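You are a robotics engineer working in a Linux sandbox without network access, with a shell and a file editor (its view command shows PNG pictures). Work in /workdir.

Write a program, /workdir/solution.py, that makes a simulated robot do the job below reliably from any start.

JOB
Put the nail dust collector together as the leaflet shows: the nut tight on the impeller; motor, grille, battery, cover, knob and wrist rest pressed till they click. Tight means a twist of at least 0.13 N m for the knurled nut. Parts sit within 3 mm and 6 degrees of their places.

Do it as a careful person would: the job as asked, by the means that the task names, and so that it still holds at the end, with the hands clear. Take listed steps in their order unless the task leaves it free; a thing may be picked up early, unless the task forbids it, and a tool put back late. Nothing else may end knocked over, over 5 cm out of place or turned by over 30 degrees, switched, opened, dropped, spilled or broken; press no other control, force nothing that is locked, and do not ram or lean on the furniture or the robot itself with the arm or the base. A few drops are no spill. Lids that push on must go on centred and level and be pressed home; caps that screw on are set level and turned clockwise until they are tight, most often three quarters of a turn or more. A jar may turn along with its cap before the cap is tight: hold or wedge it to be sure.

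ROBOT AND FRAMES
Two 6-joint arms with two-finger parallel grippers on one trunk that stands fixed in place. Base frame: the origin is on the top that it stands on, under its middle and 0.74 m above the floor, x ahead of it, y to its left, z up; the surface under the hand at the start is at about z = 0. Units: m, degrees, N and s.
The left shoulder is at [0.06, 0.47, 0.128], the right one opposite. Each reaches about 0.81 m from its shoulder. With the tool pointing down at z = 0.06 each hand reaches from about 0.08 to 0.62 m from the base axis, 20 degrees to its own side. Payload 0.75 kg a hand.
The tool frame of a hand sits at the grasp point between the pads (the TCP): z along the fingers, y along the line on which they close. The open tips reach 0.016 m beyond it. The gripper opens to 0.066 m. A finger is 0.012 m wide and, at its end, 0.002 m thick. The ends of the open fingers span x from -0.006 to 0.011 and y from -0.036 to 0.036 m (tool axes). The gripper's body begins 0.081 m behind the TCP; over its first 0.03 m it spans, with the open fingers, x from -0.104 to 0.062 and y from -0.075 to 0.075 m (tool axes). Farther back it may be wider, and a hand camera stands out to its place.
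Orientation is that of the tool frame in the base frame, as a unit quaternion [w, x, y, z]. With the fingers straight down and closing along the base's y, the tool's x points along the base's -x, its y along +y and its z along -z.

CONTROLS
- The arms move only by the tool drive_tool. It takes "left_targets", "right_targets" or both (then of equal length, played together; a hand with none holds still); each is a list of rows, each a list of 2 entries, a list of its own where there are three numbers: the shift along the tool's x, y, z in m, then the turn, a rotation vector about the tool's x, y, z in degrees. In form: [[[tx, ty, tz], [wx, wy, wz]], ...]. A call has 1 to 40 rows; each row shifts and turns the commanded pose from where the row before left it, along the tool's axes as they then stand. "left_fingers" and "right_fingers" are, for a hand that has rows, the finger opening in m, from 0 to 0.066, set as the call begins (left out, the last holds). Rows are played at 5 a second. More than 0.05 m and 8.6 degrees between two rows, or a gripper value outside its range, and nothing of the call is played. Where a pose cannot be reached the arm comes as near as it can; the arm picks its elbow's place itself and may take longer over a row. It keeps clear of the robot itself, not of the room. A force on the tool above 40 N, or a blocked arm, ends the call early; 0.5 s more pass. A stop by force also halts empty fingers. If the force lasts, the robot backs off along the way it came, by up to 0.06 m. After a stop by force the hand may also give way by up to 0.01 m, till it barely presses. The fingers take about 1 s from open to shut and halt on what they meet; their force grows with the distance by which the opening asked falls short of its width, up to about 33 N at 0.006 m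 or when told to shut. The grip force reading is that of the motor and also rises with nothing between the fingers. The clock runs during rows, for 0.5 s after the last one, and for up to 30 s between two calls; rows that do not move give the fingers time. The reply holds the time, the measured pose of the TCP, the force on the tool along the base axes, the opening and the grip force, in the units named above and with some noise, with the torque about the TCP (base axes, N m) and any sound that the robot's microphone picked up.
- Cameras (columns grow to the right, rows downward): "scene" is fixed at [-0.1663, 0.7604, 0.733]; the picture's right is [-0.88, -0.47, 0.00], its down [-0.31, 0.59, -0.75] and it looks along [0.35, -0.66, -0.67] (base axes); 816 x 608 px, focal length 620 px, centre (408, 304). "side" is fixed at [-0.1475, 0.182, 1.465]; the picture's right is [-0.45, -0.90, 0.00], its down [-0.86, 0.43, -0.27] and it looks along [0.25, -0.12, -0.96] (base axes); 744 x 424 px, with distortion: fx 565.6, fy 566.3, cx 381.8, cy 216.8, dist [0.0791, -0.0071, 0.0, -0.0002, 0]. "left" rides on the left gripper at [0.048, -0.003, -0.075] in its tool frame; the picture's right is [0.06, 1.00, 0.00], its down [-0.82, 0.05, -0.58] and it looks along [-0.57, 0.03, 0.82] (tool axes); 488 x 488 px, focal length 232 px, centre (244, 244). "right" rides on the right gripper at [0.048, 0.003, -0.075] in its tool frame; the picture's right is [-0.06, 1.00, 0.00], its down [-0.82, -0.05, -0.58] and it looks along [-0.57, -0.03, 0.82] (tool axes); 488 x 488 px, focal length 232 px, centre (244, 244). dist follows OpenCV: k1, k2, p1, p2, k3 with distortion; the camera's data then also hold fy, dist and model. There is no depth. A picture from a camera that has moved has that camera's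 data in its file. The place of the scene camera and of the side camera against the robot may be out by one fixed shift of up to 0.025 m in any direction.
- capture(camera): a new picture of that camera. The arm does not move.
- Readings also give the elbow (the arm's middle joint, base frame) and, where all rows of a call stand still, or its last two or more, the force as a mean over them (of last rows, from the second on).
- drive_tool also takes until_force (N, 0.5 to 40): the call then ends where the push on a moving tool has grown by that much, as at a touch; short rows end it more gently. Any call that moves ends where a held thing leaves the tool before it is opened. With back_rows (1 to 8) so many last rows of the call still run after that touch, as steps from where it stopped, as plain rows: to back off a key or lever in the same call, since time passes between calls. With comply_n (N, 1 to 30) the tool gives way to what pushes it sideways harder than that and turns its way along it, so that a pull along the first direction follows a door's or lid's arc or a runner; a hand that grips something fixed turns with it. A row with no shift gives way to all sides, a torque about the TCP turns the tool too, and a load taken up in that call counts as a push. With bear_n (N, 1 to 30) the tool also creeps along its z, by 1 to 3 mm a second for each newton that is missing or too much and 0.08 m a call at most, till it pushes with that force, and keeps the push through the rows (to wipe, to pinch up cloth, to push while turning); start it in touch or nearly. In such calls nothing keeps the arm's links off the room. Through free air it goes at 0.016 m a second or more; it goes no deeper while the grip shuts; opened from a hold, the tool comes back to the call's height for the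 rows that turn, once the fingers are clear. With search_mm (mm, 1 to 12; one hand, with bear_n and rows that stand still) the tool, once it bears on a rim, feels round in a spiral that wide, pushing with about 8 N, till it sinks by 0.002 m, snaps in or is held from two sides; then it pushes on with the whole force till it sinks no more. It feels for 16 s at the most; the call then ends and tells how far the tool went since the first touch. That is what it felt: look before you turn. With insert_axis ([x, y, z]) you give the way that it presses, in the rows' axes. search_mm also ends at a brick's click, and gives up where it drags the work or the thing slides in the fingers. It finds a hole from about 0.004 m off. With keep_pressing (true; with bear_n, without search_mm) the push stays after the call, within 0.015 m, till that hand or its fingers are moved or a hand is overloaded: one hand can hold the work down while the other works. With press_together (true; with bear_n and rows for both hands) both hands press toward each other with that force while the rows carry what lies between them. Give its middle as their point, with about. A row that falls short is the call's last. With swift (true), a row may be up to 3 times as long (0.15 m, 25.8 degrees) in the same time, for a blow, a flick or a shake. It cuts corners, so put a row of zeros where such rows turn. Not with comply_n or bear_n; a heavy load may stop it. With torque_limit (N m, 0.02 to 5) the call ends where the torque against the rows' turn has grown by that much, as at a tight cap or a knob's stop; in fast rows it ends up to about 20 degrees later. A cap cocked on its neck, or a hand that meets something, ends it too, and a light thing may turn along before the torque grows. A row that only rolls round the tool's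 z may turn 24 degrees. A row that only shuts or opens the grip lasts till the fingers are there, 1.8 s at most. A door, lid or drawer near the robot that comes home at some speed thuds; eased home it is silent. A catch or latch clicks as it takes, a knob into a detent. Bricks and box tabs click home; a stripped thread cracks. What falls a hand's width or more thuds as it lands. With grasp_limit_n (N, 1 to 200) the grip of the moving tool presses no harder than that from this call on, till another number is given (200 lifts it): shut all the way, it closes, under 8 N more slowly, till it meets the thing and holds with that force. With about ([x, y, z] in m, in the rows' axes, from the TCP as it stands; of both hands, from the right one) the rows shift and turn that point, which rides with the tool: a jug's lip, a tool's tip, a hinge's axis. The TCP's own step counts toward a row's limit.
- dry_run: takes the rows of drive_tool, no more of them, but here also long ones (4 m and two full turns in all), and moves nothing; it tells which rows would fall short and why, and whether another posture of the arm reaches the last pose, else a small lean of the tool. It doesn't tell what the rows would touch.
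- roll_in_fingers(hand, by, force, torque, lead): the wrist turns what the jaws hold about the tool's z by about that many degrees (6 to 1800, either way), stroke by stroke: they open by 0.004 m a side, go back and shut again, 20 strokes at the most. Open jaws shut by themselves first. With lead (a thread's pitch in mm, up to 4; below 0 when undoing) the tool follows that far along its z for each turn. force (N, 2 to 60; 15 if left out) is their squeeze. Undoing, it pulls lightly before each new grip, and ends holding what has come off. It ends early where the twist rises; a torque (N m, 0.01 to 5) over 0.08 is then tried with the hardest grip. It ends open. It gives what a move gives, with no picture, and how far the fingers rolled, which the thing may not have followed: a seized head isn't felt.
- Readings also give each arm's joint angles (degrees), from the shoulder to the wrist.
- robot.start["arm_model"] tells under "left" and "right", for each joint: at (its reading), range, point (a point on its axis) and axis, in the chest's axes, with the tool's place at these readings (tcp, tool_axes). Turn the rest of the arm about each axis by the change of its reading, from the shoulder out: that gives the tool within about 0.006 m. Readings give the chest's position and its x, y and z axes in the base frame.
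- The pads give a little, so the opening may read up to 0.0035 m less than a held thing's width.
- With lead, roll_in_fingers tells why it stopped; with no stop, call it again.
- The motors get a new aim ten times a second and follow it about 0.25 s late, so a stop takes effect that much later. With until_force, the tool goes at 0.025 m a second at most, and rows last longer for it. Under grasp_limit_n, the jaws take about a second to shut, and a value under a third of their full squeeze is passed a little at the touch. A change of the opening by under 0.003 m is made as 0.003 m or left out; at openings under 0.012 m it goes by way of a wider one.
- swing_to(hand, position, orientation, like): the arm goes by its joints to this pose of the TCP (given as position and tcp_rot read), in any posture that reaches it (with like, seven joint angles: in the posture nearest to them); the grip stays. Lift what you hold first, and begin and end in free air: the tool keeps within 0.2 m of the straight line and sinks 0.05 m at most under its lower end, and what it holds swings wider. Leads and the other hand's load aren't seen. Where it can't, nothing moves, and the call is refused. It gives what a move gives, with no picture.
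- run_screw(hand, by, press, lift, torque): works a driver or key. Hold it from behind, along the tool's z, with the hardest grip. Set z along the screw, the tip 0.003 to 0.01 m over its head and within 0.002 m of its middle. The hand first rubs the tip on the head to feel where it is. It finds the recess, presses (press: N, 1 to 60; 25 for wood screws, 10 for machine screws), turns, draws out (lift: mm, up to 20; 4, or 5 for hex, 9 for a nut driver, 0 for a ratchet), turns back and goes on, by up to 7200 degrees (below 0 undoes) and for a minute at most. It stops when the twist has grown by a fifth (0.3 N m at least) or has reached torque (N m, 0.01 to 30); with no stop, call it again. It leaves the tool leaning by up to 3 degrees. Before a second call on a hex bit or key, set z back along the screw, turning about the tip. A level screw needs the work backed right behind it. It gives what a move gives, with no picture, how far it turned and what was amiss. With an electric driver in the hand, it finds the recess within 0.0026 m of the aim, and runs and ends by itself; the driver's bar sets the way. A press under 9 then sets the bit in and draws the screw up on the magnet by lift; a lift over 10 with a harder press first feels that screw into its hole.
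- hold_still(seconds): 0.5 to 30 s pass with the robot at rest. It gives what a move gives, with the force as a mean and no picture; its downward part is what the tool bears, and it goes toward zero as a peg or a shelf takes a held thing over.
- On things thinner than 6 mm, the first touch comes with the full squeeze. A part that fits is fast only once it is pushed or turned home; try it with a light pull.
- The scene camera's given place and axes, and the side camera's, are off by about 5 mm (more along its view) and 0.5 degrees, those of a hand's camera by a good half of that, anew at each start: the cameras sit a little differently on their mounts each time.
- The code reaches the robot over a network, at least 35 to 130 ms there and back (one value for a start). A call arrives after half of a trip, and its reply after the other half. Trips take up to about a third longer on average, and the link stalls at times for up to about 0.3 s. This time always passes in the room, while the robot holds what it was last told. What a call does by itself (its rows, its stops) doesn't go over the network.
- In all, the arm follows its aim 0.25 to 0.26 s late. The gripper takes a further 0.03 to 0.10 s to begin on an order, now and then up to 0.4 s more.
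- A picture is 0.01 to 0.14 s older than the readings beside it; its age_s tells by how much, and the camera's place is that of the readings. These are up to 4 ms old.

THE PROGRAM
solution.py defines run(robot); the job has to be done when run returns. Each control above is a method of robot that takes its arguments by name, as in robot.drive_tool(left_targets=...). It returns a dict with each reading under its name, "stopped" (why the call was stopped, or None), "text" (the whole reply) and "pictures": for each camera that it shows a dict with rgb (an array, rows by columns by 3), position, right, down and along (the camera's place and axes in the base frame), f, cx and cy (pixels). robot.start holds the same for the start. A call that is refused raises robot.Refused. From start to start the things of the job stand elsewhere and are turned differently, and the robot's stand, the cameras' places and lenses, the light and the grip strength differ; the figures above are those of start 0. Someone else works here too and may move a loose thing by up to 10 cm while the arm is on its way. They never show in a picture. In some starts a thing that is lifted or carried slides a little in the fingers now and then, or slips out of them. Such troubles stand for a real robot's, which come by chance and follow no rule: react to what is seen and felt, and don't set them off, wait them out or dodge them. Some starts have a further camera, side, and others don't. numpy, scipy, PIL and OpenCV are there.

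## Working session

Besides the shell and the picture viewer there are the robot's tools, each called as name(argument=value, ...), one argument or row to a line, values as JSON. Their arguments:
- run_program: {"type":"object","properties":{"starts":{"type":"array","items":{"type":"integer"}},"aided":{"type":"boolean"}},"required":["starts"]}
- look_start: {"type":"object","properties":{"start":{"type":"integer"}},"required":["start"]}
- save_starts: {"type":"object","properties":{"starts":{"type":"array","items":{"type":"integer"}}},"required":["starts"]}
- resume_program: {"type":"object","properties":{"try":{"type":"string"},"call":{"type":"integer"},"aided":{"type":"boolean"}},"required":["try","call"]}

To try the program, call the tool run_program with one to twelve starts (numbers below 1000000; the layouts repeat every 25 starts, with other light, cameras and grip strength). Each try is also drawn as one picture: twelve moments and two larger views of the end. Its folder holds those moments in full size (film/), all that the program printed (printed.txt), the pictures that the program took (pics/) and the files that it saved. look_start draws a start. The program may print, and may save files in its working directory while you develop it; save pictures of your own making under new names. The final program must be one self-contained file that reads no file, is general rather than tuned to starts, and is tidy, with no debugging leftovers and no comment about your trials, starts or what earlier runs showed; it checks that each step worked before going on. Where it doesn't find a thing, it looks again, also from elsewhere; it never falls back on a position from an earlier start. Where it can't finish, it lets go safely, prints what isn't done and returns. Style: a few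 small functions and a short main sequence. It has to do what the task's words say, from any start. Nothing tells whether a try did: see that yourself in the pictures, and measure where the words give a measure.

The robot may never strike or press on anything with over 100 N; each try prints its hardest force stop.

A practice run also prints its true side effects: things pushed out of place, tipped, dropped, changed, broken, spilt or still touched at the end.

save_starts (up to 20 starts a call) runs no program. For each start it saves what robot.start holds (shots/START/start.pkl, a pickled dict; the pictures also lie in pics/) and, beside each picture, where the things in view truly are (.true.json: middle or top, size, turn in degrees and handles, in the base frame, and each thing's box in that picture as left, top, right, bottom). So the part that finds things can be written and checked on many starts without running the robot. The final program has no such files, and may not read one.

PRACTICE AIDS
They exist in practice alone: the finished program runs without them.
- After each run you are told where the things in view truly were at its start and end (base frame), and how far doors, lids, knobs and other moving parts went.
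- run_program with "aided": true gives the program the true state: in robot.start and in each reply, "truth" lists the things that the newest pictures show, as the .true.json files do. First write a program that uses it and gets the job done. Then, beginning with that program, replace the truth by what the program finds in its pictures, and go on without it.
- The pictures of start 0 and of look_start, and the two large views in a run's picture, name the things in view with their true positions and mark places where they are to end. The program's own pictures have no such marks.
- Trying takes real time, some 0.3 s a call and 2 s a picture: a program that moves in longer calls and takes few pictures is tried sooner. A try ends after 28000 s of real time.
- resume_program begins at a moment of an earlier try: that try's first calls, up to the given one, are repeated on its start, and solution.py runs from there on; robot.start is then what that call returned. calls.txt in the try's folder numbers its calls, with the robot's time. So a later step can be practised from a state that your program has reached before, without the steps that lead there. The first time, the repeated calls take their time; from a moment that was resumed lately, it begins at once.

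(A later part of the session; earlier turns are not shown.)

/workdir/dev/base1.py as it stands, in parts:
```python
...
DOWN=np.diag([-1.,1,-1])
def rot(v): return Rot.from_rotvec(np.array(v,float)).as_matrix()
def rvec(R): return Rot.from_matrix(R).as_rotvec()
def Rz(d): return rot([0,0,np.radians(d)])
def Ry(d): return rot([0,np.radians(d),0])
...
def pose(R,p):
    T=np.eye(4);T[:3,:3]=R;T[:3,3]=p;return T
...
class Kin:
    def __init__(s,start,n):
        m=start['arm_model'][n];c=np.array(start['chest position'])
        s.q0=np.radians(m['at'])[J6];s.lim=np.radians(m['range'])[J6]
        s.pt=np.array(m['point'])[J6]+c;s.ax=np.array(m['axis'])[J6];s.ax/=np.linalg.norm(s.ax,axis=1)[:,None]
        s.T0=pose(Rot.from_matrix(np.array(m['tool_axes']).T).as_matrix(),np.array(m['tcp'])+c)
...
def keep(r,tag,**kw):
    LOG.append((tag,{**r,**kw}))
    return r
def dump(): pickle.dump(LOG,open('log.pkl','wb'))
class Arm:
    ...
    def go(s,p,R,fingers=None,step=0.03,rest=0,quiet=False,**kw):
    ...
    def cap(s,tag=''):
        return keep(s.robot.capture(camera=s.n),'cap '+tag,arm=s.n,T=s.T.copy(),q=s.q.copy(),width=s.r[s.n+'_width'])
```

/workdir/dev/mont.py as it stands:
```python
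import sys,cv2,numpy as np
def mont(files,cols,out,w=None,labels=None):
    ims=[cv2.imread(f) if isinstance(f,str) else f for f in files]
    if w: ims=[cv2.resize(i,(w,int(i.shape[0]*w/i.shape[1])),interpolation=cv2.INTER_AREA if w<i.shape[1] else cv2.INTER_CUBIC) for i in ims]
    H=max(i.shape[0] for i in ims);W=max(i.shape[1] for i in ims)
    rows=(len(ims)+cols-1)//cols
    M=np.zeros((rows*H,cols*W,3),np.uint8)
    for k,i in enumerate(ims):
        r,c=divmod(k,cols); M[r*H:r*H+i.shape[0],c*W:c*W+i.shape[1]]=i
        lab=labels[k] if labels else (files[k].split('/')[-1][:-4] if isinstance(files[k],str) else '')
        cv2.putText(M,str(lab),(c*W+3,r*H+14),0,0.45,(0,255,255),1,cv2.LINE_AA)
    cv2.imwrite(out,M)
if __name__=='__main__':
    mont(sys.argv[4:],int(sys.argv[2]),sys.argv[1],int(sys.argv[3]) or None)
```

```bash
cd /workdir; cat dev/base1.py > solution.py; cat >> solution.py <<'E'
def view(A,tgt,yaw,tilt,d,row=150,tag=''):
    R=Rz(yaw)@Ry(tilt)@DOWN
    a=np.radians(34.8)+np.arctan((row-244)/232.)
    cam=np.array(tgt)-d*R@np.array([-np.sin(a),0,np.cos(a)])
    p=cam-R@np.array([0.048,0,-0.075])
    if A.go(p,R,rest=2,quiet=True): A.cap(tag)
def run(robot):
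    L=Arm(robot,'left');R=Arm(robot,'right');keep(robot.start,'start')
    L.go([0.3,0.35,0.25],DOWN)
    R.go([0.28,-0.15,0.22],Rz(30)@DOWN)
    H=[0.26,-0.05,0.07];W=[0.24,-0.02,0.03]
    for yaw in (0,45,90,135,170):
        view(R,H,yaw,0,0.2,170,'H')
        view(R,W,yaw,10,0.15,130,'H')
    R.go([0.28,-0.15,0.22],Rz(90)@DOWN)
    view(R,[0.19,-0.12,0.07],90,0,0.11,190,'H')
    view(R,[0.26,-0.12,0.06],60,10,0.12,130,'H')
    view(R,[0.33,-0.11,0.07],60,0,0.11,190,'H')
    R.go([0.25,-0.3,0.15],Rz(30)@DOWN)
    view(R,[0.18,-0.3,0.015],0,10,0.12,150,'motor')
    view(R,[0.18,-0.3,0.015],90,10,0.12,150,'motor')
    view(R,[0.18,-0.3,0.015],90,-10,0.125,200,'motor')
    view(R,[0.128,-0.285,0.005],90,0,0.12,190,'nut')
    R.go([0.1,-0.2,0.1],Rz(90)@DOWN)
    view(R,[0.059,-0.129,0.008],90,0,0.115,190,'knob')
    view(R,[0.059,-0.129,0.008],90,10,0.115,120,'knob')
    R.go([0.2,-0.3,0.15],Rz(60)@DOWN)
    view(R,[0.222,-0.394,0.008],0,0,0.125,190,'cover')
    view(R,[0.222,-0.394,0.008],-45,-10,0.14,220,'cover')
    R.go([0.3,-0.35,0.12],Rz(0)@DOWN)
    view(R,[0.368,-0.378,0.013],0,0,0.14,190,'rest')
    R.go([0.3,-0.35,0.25],Rz(0)@DOWN)
    L.go([0.28,0.1,0.22],Rz(-30)@DOWN)
    for yaw in (0,-45,-90,-135):
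        view(L,H,yaw,0,0.19,170,'H')
        view(L,W,yaw,10,0.15,130,'H')
    L.go([0.3,0.19,0.16],Rz(-30)@DOWN)
    view(L,[0.333,0.19,0.006],-30,0,0.125,190,'impeller')
    view(L,[0.333,0.19,0.006],-30,-20,0.16,220,'impeller')
    L.go([0.2,0.19,0.12],Rz(-30)@DOWN)
    view(L,[0.137,0.173,0.013],-90,0,0.14,170,'filter')
    view(L,[0.137,0.173,0.013],-90,-20,0.19,220,'filter')
    L.go([0.26,0.4,0.12],Rz(-30)@DOWN)
    view(L,[0.265,0.444,0.009],0,0,0.14,170,'grille')
    view(L,[0.265,0.444,0.009],0,-10,0.15,220,'grille')
    dump()
E
```

```text
(no output)
```

run_program(
  starts=[0],
)

```text
start 0: the program ran to its end; ended at 95 s after 76 calls; force stops 0; side effects: none; picture: runs/005_start0/film.png
truly, at the start (base frame, m): fan impeller middle [0.333, 0.19, 0.006], turned -176.0 degrees; pleated filter middle [0.137, 0.173, 0.013], turned -84.0 degrees; fan motor middle [0.18, -0.3, 0.015], turned -82.0 degrees; knurled nut middle [0.128, -0.285, 0.005], turned -142.0 degrees; intake grille middle [0.265, 0.444, 0.009], turned 43.0 degrees; battery pack middle [0.273, -0.235, 0.021], turned 82.0 degrees; battery cover middle [0.222, -0.394, 0.008], turned -48.0 degrees; fan knob middle [0.059, -0.129, 0.008], turned 172.0 degrees; wrist rest middle [0.368, -0.378, 0.013], turned -95.0 degrees; dust collector housing middle [0.26, -0.05, 0.041], turned -90.0 degrees; dust collector leaflet middle [0.591, -0.064, 0.133], turned -93.0 degrees
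truly, at the end (base frame, m): fan impeller middle [0.333, 0.19, 0.006], turned -176.0 degrees; pleated filter middle [0.137, 0.173, 0.013], turned -84.0 degrees; fan motor middle [0.166, -0.293, 0.012], turned -91.0 degrees; knurled nut middle [0.128, -0.285, 0.005], turned -142.0 degrees; intake grille middle [0.265, 0.444, 0.009], turned 43.0 degrees; battery pack middle [0.273, -0.235, 0.021], turned 82.0 degrees; battery cover middle [0.222, -0.394, 0.008], turned -48.0 degrees; fan knob middle [0.059, -0.129, 0.008], turned 172.0 degrees; wrist rest middle [0.368, -0.378, 0.013], turned -95.0 degrees; dust collector housing middle [0.277, -0.062, 0.041], turned -81.0 degrees; dust collector leaflet middle [0.591, -0.064, 0.133], turned -93.0 degrees
left err mm [ 0.8 -1.  -1.2] deg [-0.69 -0.11  0.23] [2.9, -1.9, 1.9] 2.6
right err mm [ 0.6 -1.6 -1.9] deg [-0.5   0.1  -0.45] [-3.1, -5.5, -3.6] 4.4
right err mm [-0.4  1.9 -7.7] deg [-1.54  0.08  0.81] [1.4, 1.5, -2.6] 28.9
right err mm [ 2.1  3.8 -1.1] deg [-0.24 -0.42  0.74] [3.4, 3.8, 1.2] 36.9
right err mm [ 3.6 -5.4 -3.6] deg [-0.57 -0.89 -0.16] [1.3, -5.0, -0.1] 47.3
right err mm [ 1.8  1.4 -0.7] deg [-0.15 -0.88  0.  ] [2.1, 5.1, 1.2] 53.2
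None ["right hand out of reach, approached as far as the arm can: row 7 (row 7: the arm would meet the robot's body; short by 0.004 m and 7.0 degrees)"]
right err mm [-4.2 -1.5 -4.6] deg [-0.46  0.34  0.34] [-4.5, -1.7, -1.8] 59.9
right err mm [-2.8 -1.6 -9.6] deg [-0.69  1.15  0.11] [-0.3, -0.4, -2.6] 63.5
left err mm [0.1 3.8 0.5] deg [ 0.22 -0.06  0.57] [-3.3, 6.0, -3.1] 65.9
SKIP left [ 0.2521 -0.05    0.1766] None
SKIP left [ 0.2667 -0.0467  0.0978] None
SKIP left [ 0.24   -0.0578  0.0978] None
SKIP left [ 0.2656 -0.0444  0.1766] None
left err mm [ 0.4 -1.2 -2.3] deg [ 0.25  0.05 -0.49] [4.2, -5.2, 1.0] 79.6
left err mm [ 1.3  3.4 -1.8] deg [ 0.16 -0.28 -0.13] [-1.2, 2.8, -1.8] 84.5
left err mm [-2.7  0.5 -3. ] deg [-0.83 -0.01 -0.6 ] [-3.6, 1.1, -2.2] 91.5
```

```bash
cd /workdir; cat > dev/lg.py <<'E'
import sys,glob,os;sys.path.insert(0,'/workdir/dev')
from base1 import *
import cv2
from mont import mont
def load(run=None):
    f=sorted(glob.glob(f'/workdir/runs/{run}*/log.pkl' if run else '/workdir/runs/*/log.pkl'))[-1]
    return pickle.load(open(f,'rb'))
def caps(L):
    out=[]
    for t,r in L:
        if t.startswith('cap'):
            c=dict(list(r['pictures'].values())[0]);c.update(tag=t[4:],arm=r.get('arm'),T=r.get('T'),q=r.get('q'),width=r.get('width'),truth=r.get('truth'));c['bgr']=np.ascontiguousarray(c['rgb'][...,::-1]);out.append(c)
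    return out
E
python3 - <<'E'
import sys;sys.path.insert(0,'dev')
from lg import *
C=caps(load())
H=[i for i,c in enumerate(C) if c['tag']=='H'];print(len(C),H)
sel=[0,1,3,5,7,9,10,11,12,H[-5],H[-3],H[-2]]
mont([C[i]['bgr'] for i in sel],4,'dev/m.png',labels=sel)
sel=[i for i,c in enumerate(C) if c['tag']!='H']
mont([C[i]['bgr'][:300] for i in sel],4,'dev/m2.png',labels=sel)
E
```

```text
32 [0, 1, 2, 3, 4, 5, 6, 7, 8, 9, 10, 11, 12, 22, 23, 24, 25]
```

View /workdir/dev/m.png

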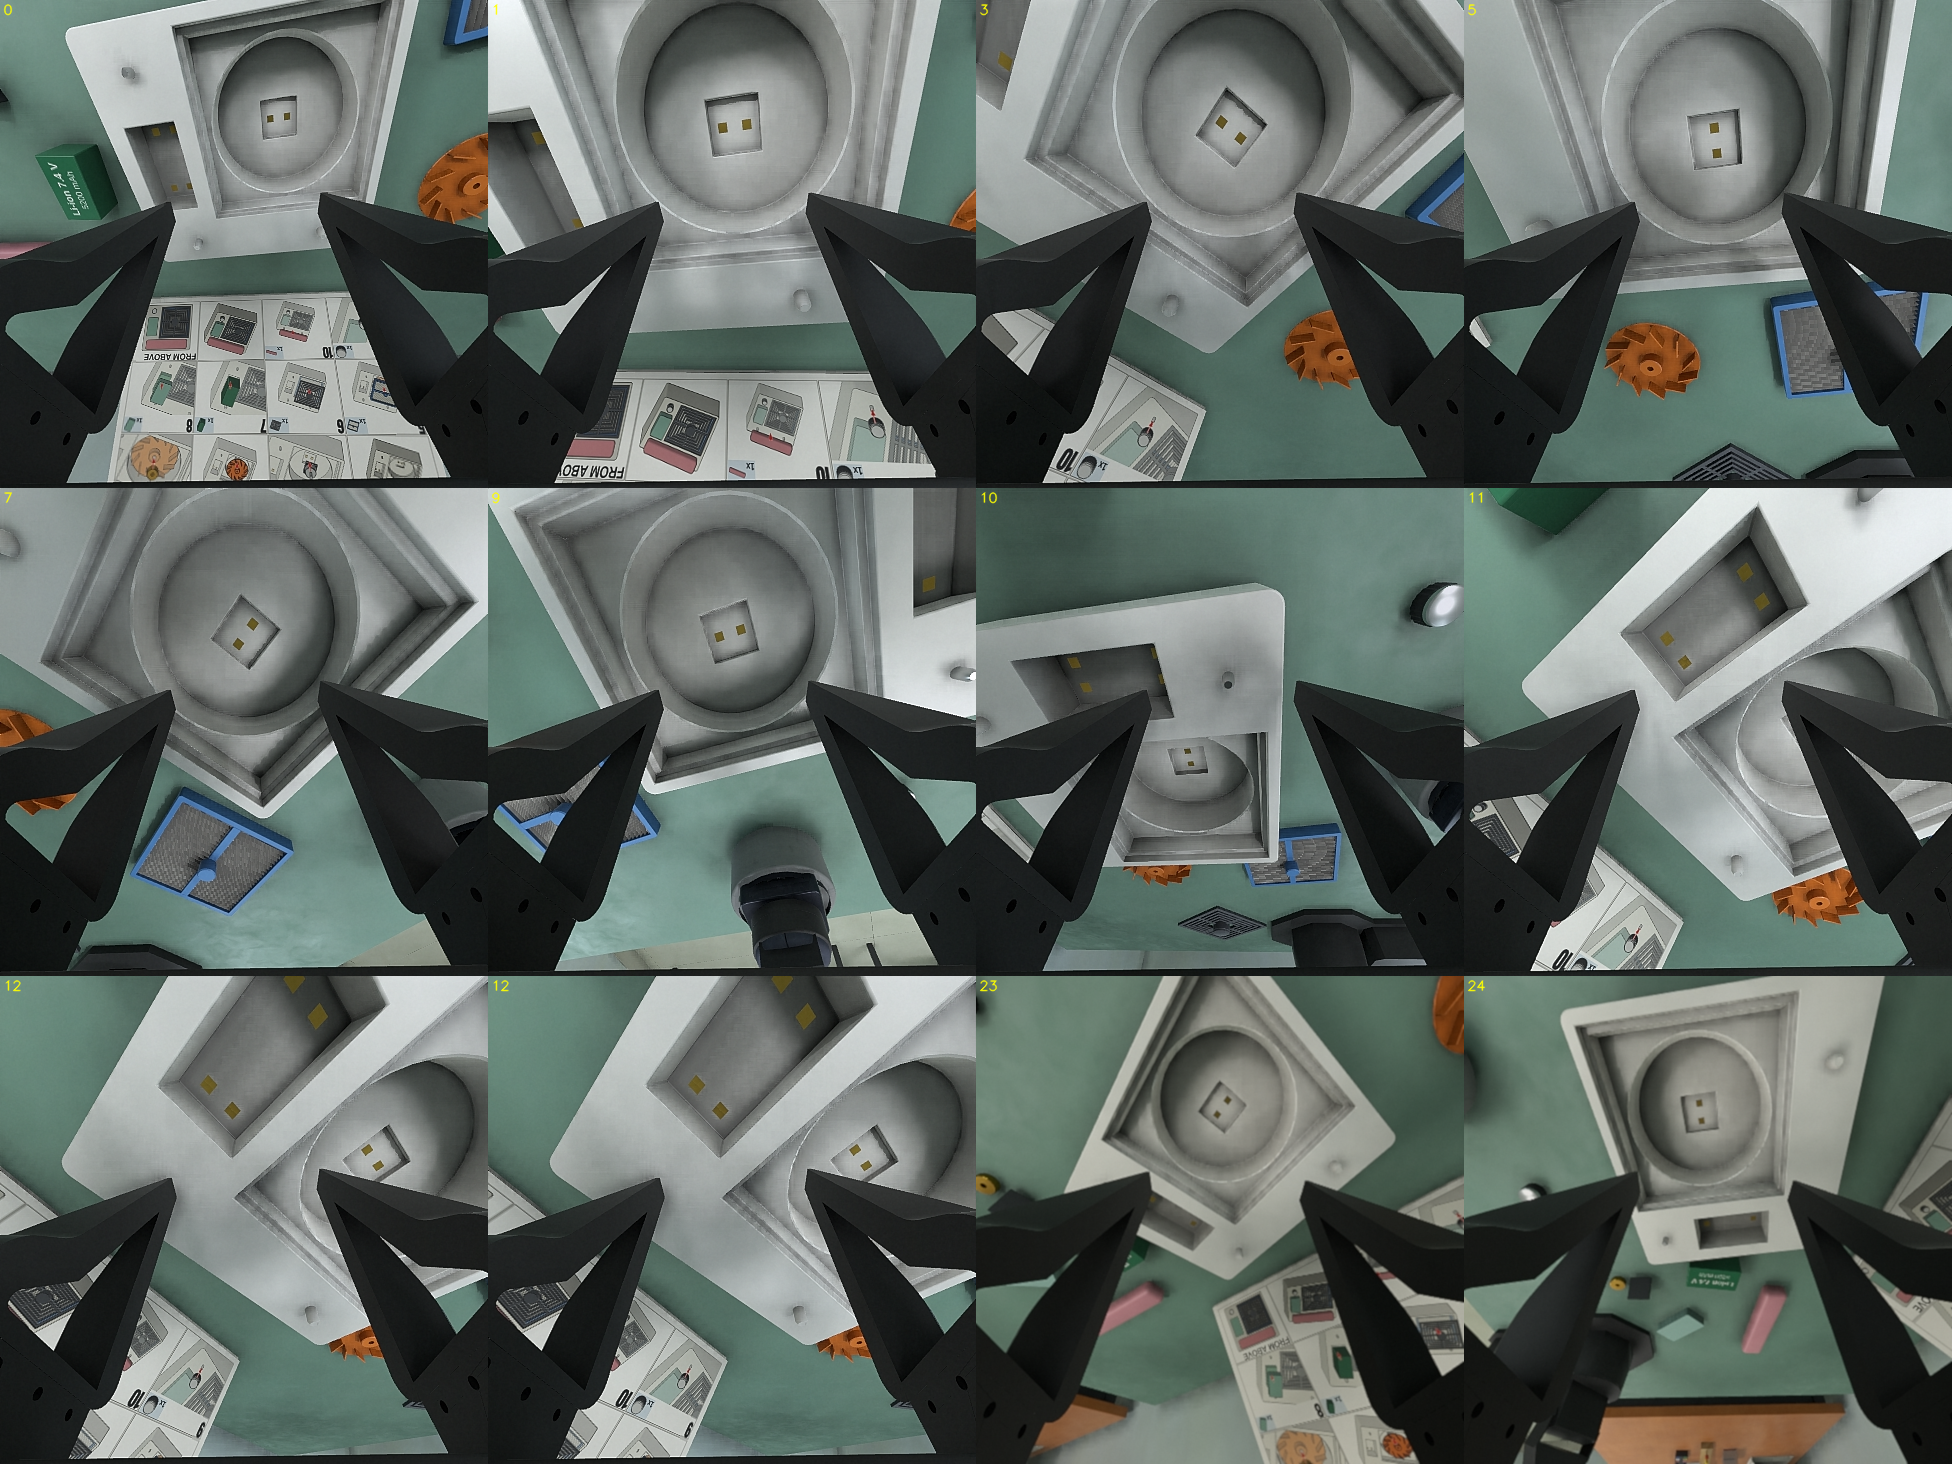

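View /workdir/dev/m2.png

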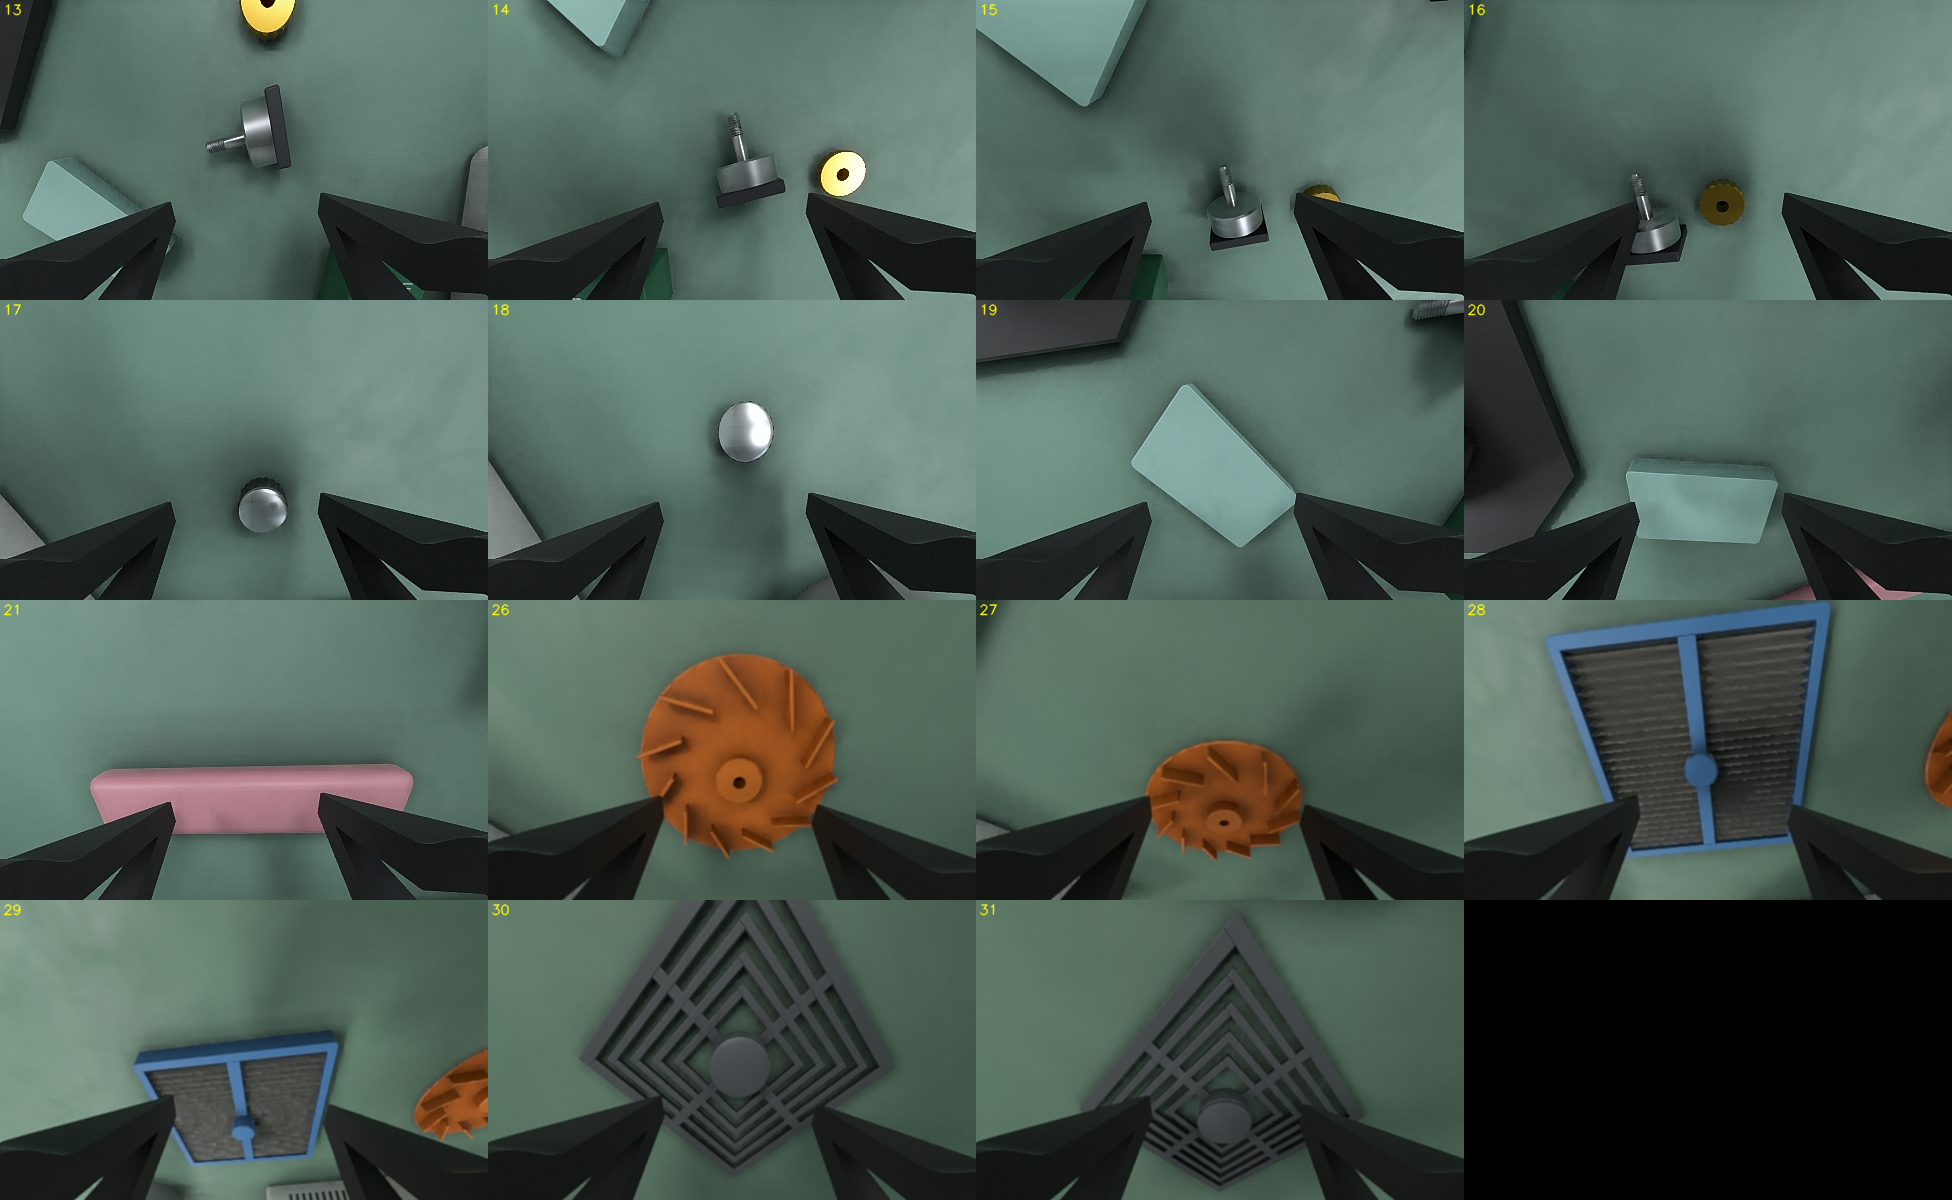

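```bash
cd /workdir; cat > dev/geo.py <<'E'
# geometry measuring tools (mm)
import sys;sys.path.insert(0,'/workdir/dev')
from lg import *
from scipy.optimize import least_squares
def inv(T): return np.linalg.inv(T)
def ap(T,P): return P@T[:3,:3].T+T[:3,3]
def campose(c): return pose(Rot.from_matrix(np.c_[c['right'],c['down'],c['along']]).as_matrix(),np.array(c['position'])*1e3)
def proj(c,P): return P[...,:2]/np.maximum(P[...,2:],1)*c['f']+[c['cx']-0.5,c['cy']-0.5]
def twist(x): return pose(rot(x[3:6]),x[:3])
def sdf(P,x,y,a,b,r):
    q=np.abs(P[...,:2]-[x,y])-[a-r,b-r]
    return np.linalg.norm(np.maximum(q,0),axis=-1)+np.minimum(q.max(-1),0)-r
def outline(x,y,a,b,r,z,n=(10,10,0)):
    P=[];D=[]
    for k,(sx,sy) in enumerate(((1,1),(-1,1),(-1,-1),(1,-1))):
        if n[2]:
            t=(k+(np.arange(n[2])+.5)/n[2])*np.pi/2
            P.append(np.c_[sx*(a-r)+r*np.cos(t),sy*(b-r)+r*np.sin(t)]);D.append(np.c_[-np.sin(t),np.cos(t)])
        m=n[k%2]
        if m:
            t=((np.arange(m)+1)/(m+1)*2-1)
            if k%2==0:P.append(np.c_[t*(a-r),np.full(m,sy*b)]);D.append(np.tile([-sy,0],(m,1)))
            else:P.append(np.c_[np.full(m,sx*a),t*(b-r)]);D.append(np.tile([0,sx],(m,1)))
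    P=np.vstack(P)+[x,y];D=np.vstack(D)
    return np.c_[P,np.full(len(P),z)],np.c_[D,np.zeros(len(P))]
def circle(x,y,r,z,n=8): return outline(x,y,r,r,r,z,(0,0,n))
def visible(P,eye,solid,pockets=(),reach=120):
    d=eye-P;d/=np.linalg.norm(d,axis=1)[:,None]
    Q=P[:,None]+d[:,None]*np.r_[1:10:.7,10:reach:1.5][None,:,None]
    ins=np.zeros(Q.shape[:2],bool)
    for (x,y,a,b,r,z0,z1) in solid: ins|=(sdf(Q,x,y,a,b,r)<-.1)&(Q[...,2]>z0+.1)&(Q[...,2]<z1-.1)
    for (x,y,a,b,r,z0) in pockets: ins&=~((sdf(Q,x,y,a,b,r)<.1)&(Q[...,2]>z0-.1))
    return ~ins.any(1)
def fingermask(c):
    if 'fm' not in c:
        g=cv2.GaussianBlur(c['bgr'].max(2),(0,0),1)
        n,lab=cv2.connectedComponents(cv2.morphologyEx((g<52).astype(np.uint8),cv2.MORPH_OPEN,np.ones((3,3))))
        m=np.isin(lab,[l for l in (lab[400,20],lab[400,470],lab[300,20],lab[290,470]) if l]).astype(np.uint8)
        c['fm']=cv2.dilate(m,np.ones((9,9)))>0
    return c['fm']
def edges(c,P,D,R,mask=True,thr=2.0):
    """P,D in camera frame. returns u,n,offset,strength"""
    if 'im' not in c: c['im']=cv2.GaussianBlur(c['rgb'].astype(np.float32),(0,0),0.6)
    u=proj(c,P);t=proj(c,P+D*.1)-u;t/=np.linalg.norm(t,axis=1)[:,None]+1e-9;n=np.c_[t[:,1],-t[:,0]]
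    s=np.arange(-R-1,R+1.01,.5)
    prof=0
    for k in (-1.5,0,1.5):
        g=(u[:,None]+n[:,None]*s[None,:,None]+k*t[:,None]).astype(np.float32)
        prof=prof+cv2.remap(c['im'],g[...,0],g[...,1],cv2.INTER_LINEAR,borderMode=cv2.BORDER_REPLICATE)/3
    G=np.linalg.norm(prof[:,2:]-prof[:,:-2],axis=2)/1.73;s=s[1:-1]
    pk=np.zeros_like(G);pk[:,1:-1]=G[:,1:-1]*((G[:,1:-1]>=G[:,2:])&(G[:,1:-1]>=G[:,:-2]))
    j=np.clip((np.sqrt(pk)*np.exp(-.5*(s/(R*.6))**2)).argmax(1),1,len(s)-2);i=np.arange(len(P))
    a,b,d=G[i,j-1],G[i,j],G[i,j+1]
    off=s[j]+.5*np.clip(.5*(a-d)/np.minimum(a-2*b+d,-1e-6),-1,1)
    H,W=c['im'].shape[:2]
    ok=(pk[i,j]>thr)&(u[:,0]>3)&(u[:,0]<W-4)&(u[:,1]>3)&(u[:,1]<H-10)&(P[:,2]>10)
    if mask:
        v=np.clip(np.round(u+n*off[:,None]).astype(int),0,[W-1,H-1]);ok&=~fingermask(c)[v[:,1],v[:,0]]
    return u+n*off[:,None],n,ok,b
def fit(c,T,P,D,solid,pockets=(),Rs=(20,12,8,5,3,2,2),mask=True,prior=None):
    for R in Rs:
        vis=visible(P,inv(T)[:3,3],solid,pockets)
        e,n,ok,st=edges(c,ap(T,P[vis]),D[vis]@T[:3,:3].T,R,mask)
        Q=P[vis][ok];e=e[ok];n=n[ok];w=np.sqrt(np.minimum(st[ok],12)/12)
        T0=T
        def res(x):
            r=w*((proj(c,ap(T0@twist(x),Q))-e)*n).sum(1)
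            return r if prior is None else np.r_[r,prior(T0@twist(x))]
        r=least_squares(res,np.zeros(6),loss='cauchy',f_scale=R/5,x_scale=[1,1,1,.01,.01,.01]);T=T0@twist(r.x)
    return T,np.flatnonzero(vis)[ok],e,n,w,r.fun[:len(w)]/w
def draw(c,T,P,vis=None,z=3,box=None,e=None,im=None,col=(0,0,255)):
    if im is None: im=cv2.resize(c['bgr'],None,fx=z,fy=z,interpolation=cv2.INTER_CUBIC)
    for pts,cl in ((e,(0,255,0)),(proj(c,ap(T,P if vis is None else P[vis])),col)):
        if pts is not None:
            for u in pts:
                if np.abs(u).max()<2000:cv2.circle(im,tuple(np.round(((u+.5)*z-.5)*8).astype(int)),10,cl,-1,cv2.LINE_AA,3)
    if box: im=im[box[1]*z:box[3]*z,box[0]*z:box[2]*z]
    return im
def back(c,T,u,z):
    """pixel -> point on plane z of the body whose pose in the camera is T"""
    W=inv(T);d=W[:3,:3]@np.r_[(np.array(u)-[c['cx']-.5,c['cy']-.5])/c['f'],1];return W[:3,3]+d*(z-W[2,3])/d[2]
def ortho(c,T,z,x0,x1,y0,y1,s=4):
    Y,X=np.meshgrid(np.arange(y1,y0,-1/s),np.arange(x1,x0,-1/s))
    u=proj(c,ap(T,np.dstack([X,Y,np.full_like(X,z)]))).astype(np.float32)
    return cv2.remap(c['bgr'],u[...,0],u[...,1],cv2.INTER_CUBIC)
E
cat > dev/h1.py <<'E'
from geo import *
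C=caps(load('005'))
c=C[0]
T=inv(campose(c))@pose(np.eye(3),[260,-50,0])
P,D=outline(0,0,95,105,8,70,(25,25,2))
solid=[(0,0,95,105,8,0,70)]
T2,i,e,n,w,r=fit(c,T,P,D,solid,Rs=(25,25,20,12,8,5,3,2))
print(inv(T2)@T,np.std(r))
o=ortho(c,T2,70,-110,110,-120,120)
for v in range(-100,101,10):
    cv2.putText(o,str(v),(int((120-v)*4)-8,12),0,.35,(0,255,255));cv2.putText(o,str(v),(2,int((110-v)*4)+4),0,.35,(0,255,255))
im=draw(c,T,P,z=2,col=(255,0,0));im=draw(c,T2,P,z=2,im=im)
mont([im,o],2,'dev/m.png')
E
python3 dev/h1.py
```

```text
[[ 0.9971  0.0725 -0.0227  2.9648]
 [-0.0721  0.9972  0.0181 -3.5283]
 [ 0.0239 -0.0164  0.9996  1.5243]
 [ 0.      0.      0.      1.    ]] 0.09141378885411151
```

View /workdir/dev/m.png

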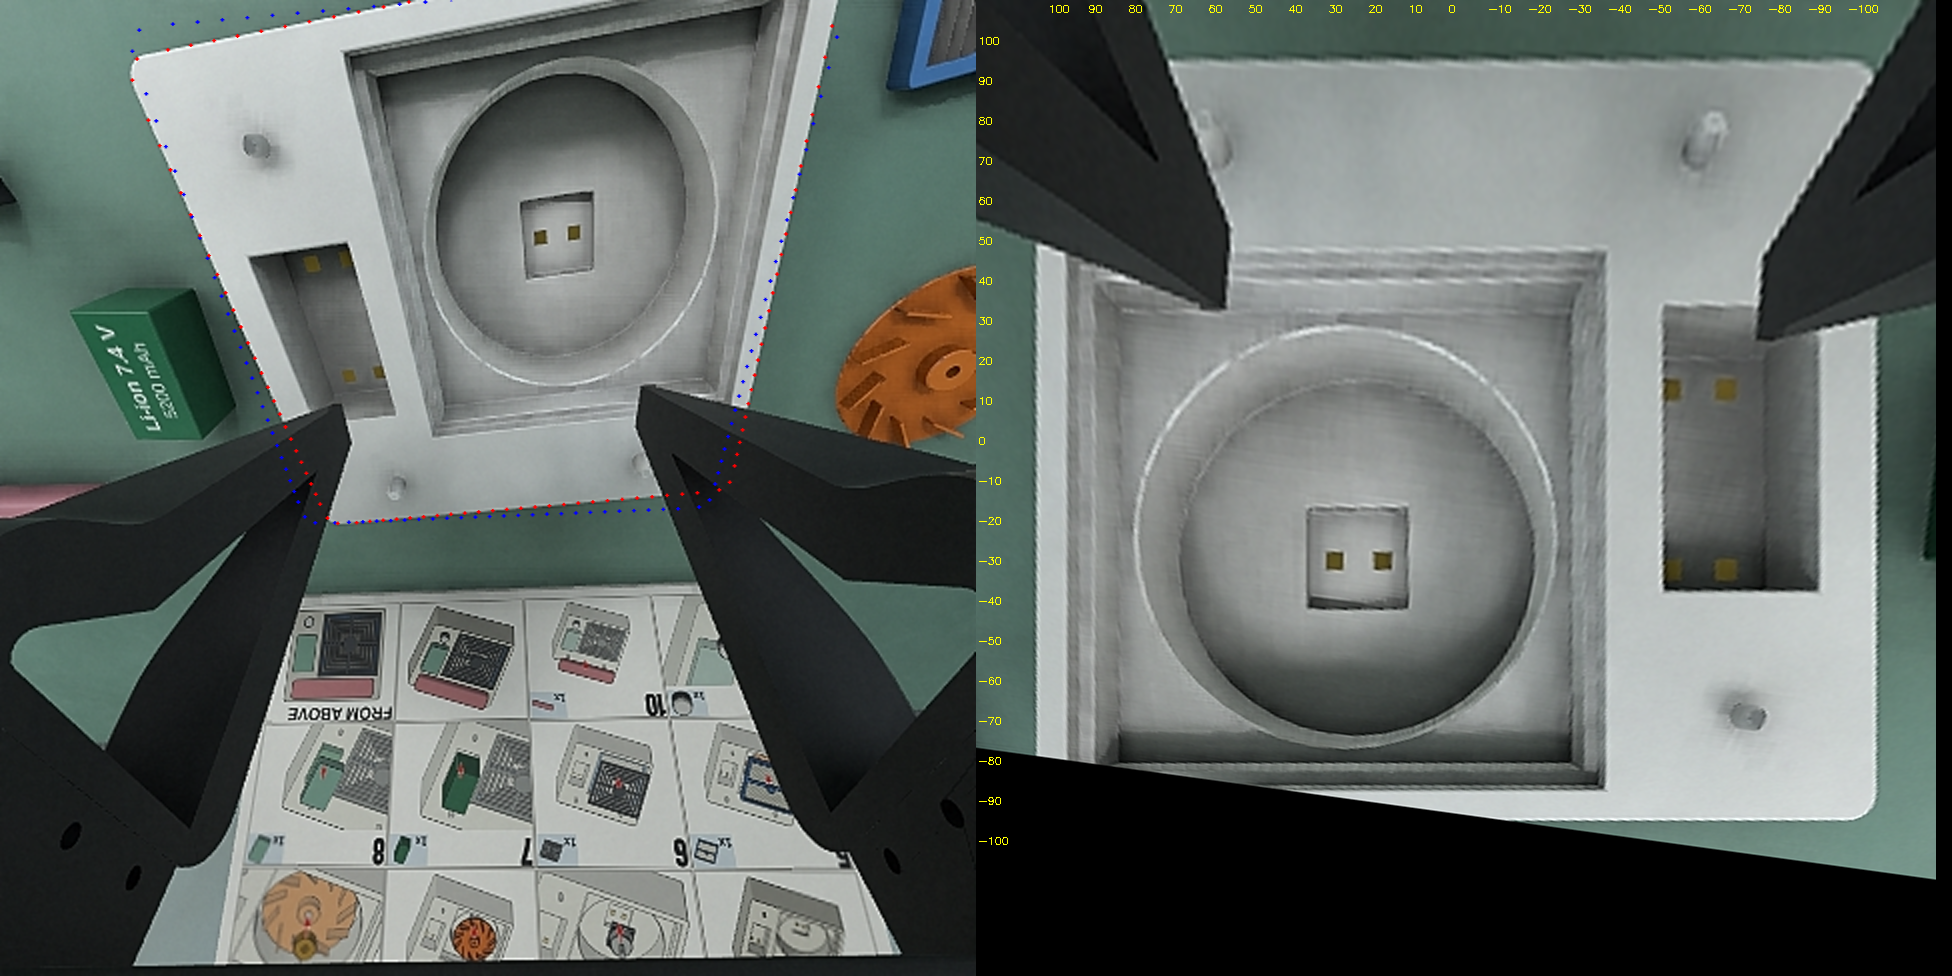

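```bash
cd /workdir; cat > dev/h2.py <<'E'
from geo import *
C=caps(load('005'))
top=lambda:[outline(0,0,95,105,8,70,(25,25,2)),outline(-20,29,67,67,0,70,(20,20,0)),outline(-2,-72,35.5,19.5,0,70,(12,7,0))]
P=np.vstack([p for p,d in top()]);D=np.vstack([d for p,d in top()])
solid=[(0,0,95,105,8,0,70)]
Ts={}
ims=[]
E=np.eye(4)
for k in (0,2,4,6,8,10):
    c=C[k];T=inv(campose(c))@pose(np.eye(3),[260,-50,0])
    best=None
    for yaw in (0,4,-4):
        T2,i,e,n,w,r=fit(c,T@pose(Rz(yaw),[0,0,0]),P[:108],D[:108],solid,Rs=(20,12,8,5))
        T2,i,e,n,w,r=fit(c,T2,P,D,solid,Rs=(5,3,2))
        s=(np.abs(r)<.4).sum()
        if best is None or s>best[0]:best=(s,T2)
    T2=best[1];Ts[k]=T2
    print(k,best[0],inv(T2)[:3,3],np.degrees(rvec((inv(T2)@T)[:3,:3])),(inv(T2)@T)[:3,3])
    ims.append(ortho(c,T2,70,-100,100,-110,110,3))
pickle.dump(Ts,open('dev/Ts.pkl','wb'))
mont(ims,3,'dev/m.png')
E
python3 dev/h2.py
```

```text
0 119 [-59.8647   5.4609 259.3829] [-0.482  -1.2367 -4.2047] [ 2.9902 -3.6397  1.6334]
2 130 [-44.9717 -37.3631 255.4247] [-0.5674 -1.6074 -4.0047] [ 4.9299 -5.3457  0.6452]
4 125 [ -7.8164 -56.4454 255.8067] [-0.8511 -1.3404 -3.9949] [ 6.6306 -5.6958  1.2446]
6 115 [ 38.9183 -42.7413 256.4541] [-0.7647 -0.9767 -4.3743] [ 7.9541 -4.1057  0.5424]
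8 94 [ 67.5418 -16.42   252.6479] [-0.2263  1.8812 -4.2814] [ 5.0982 -0.6045  4.0261]
10 55 [-81.9405 -99.5454 192.9064] [-5.7849 -1.4914 -3.688 ] [  0.944  -11.538    9.7581]
```

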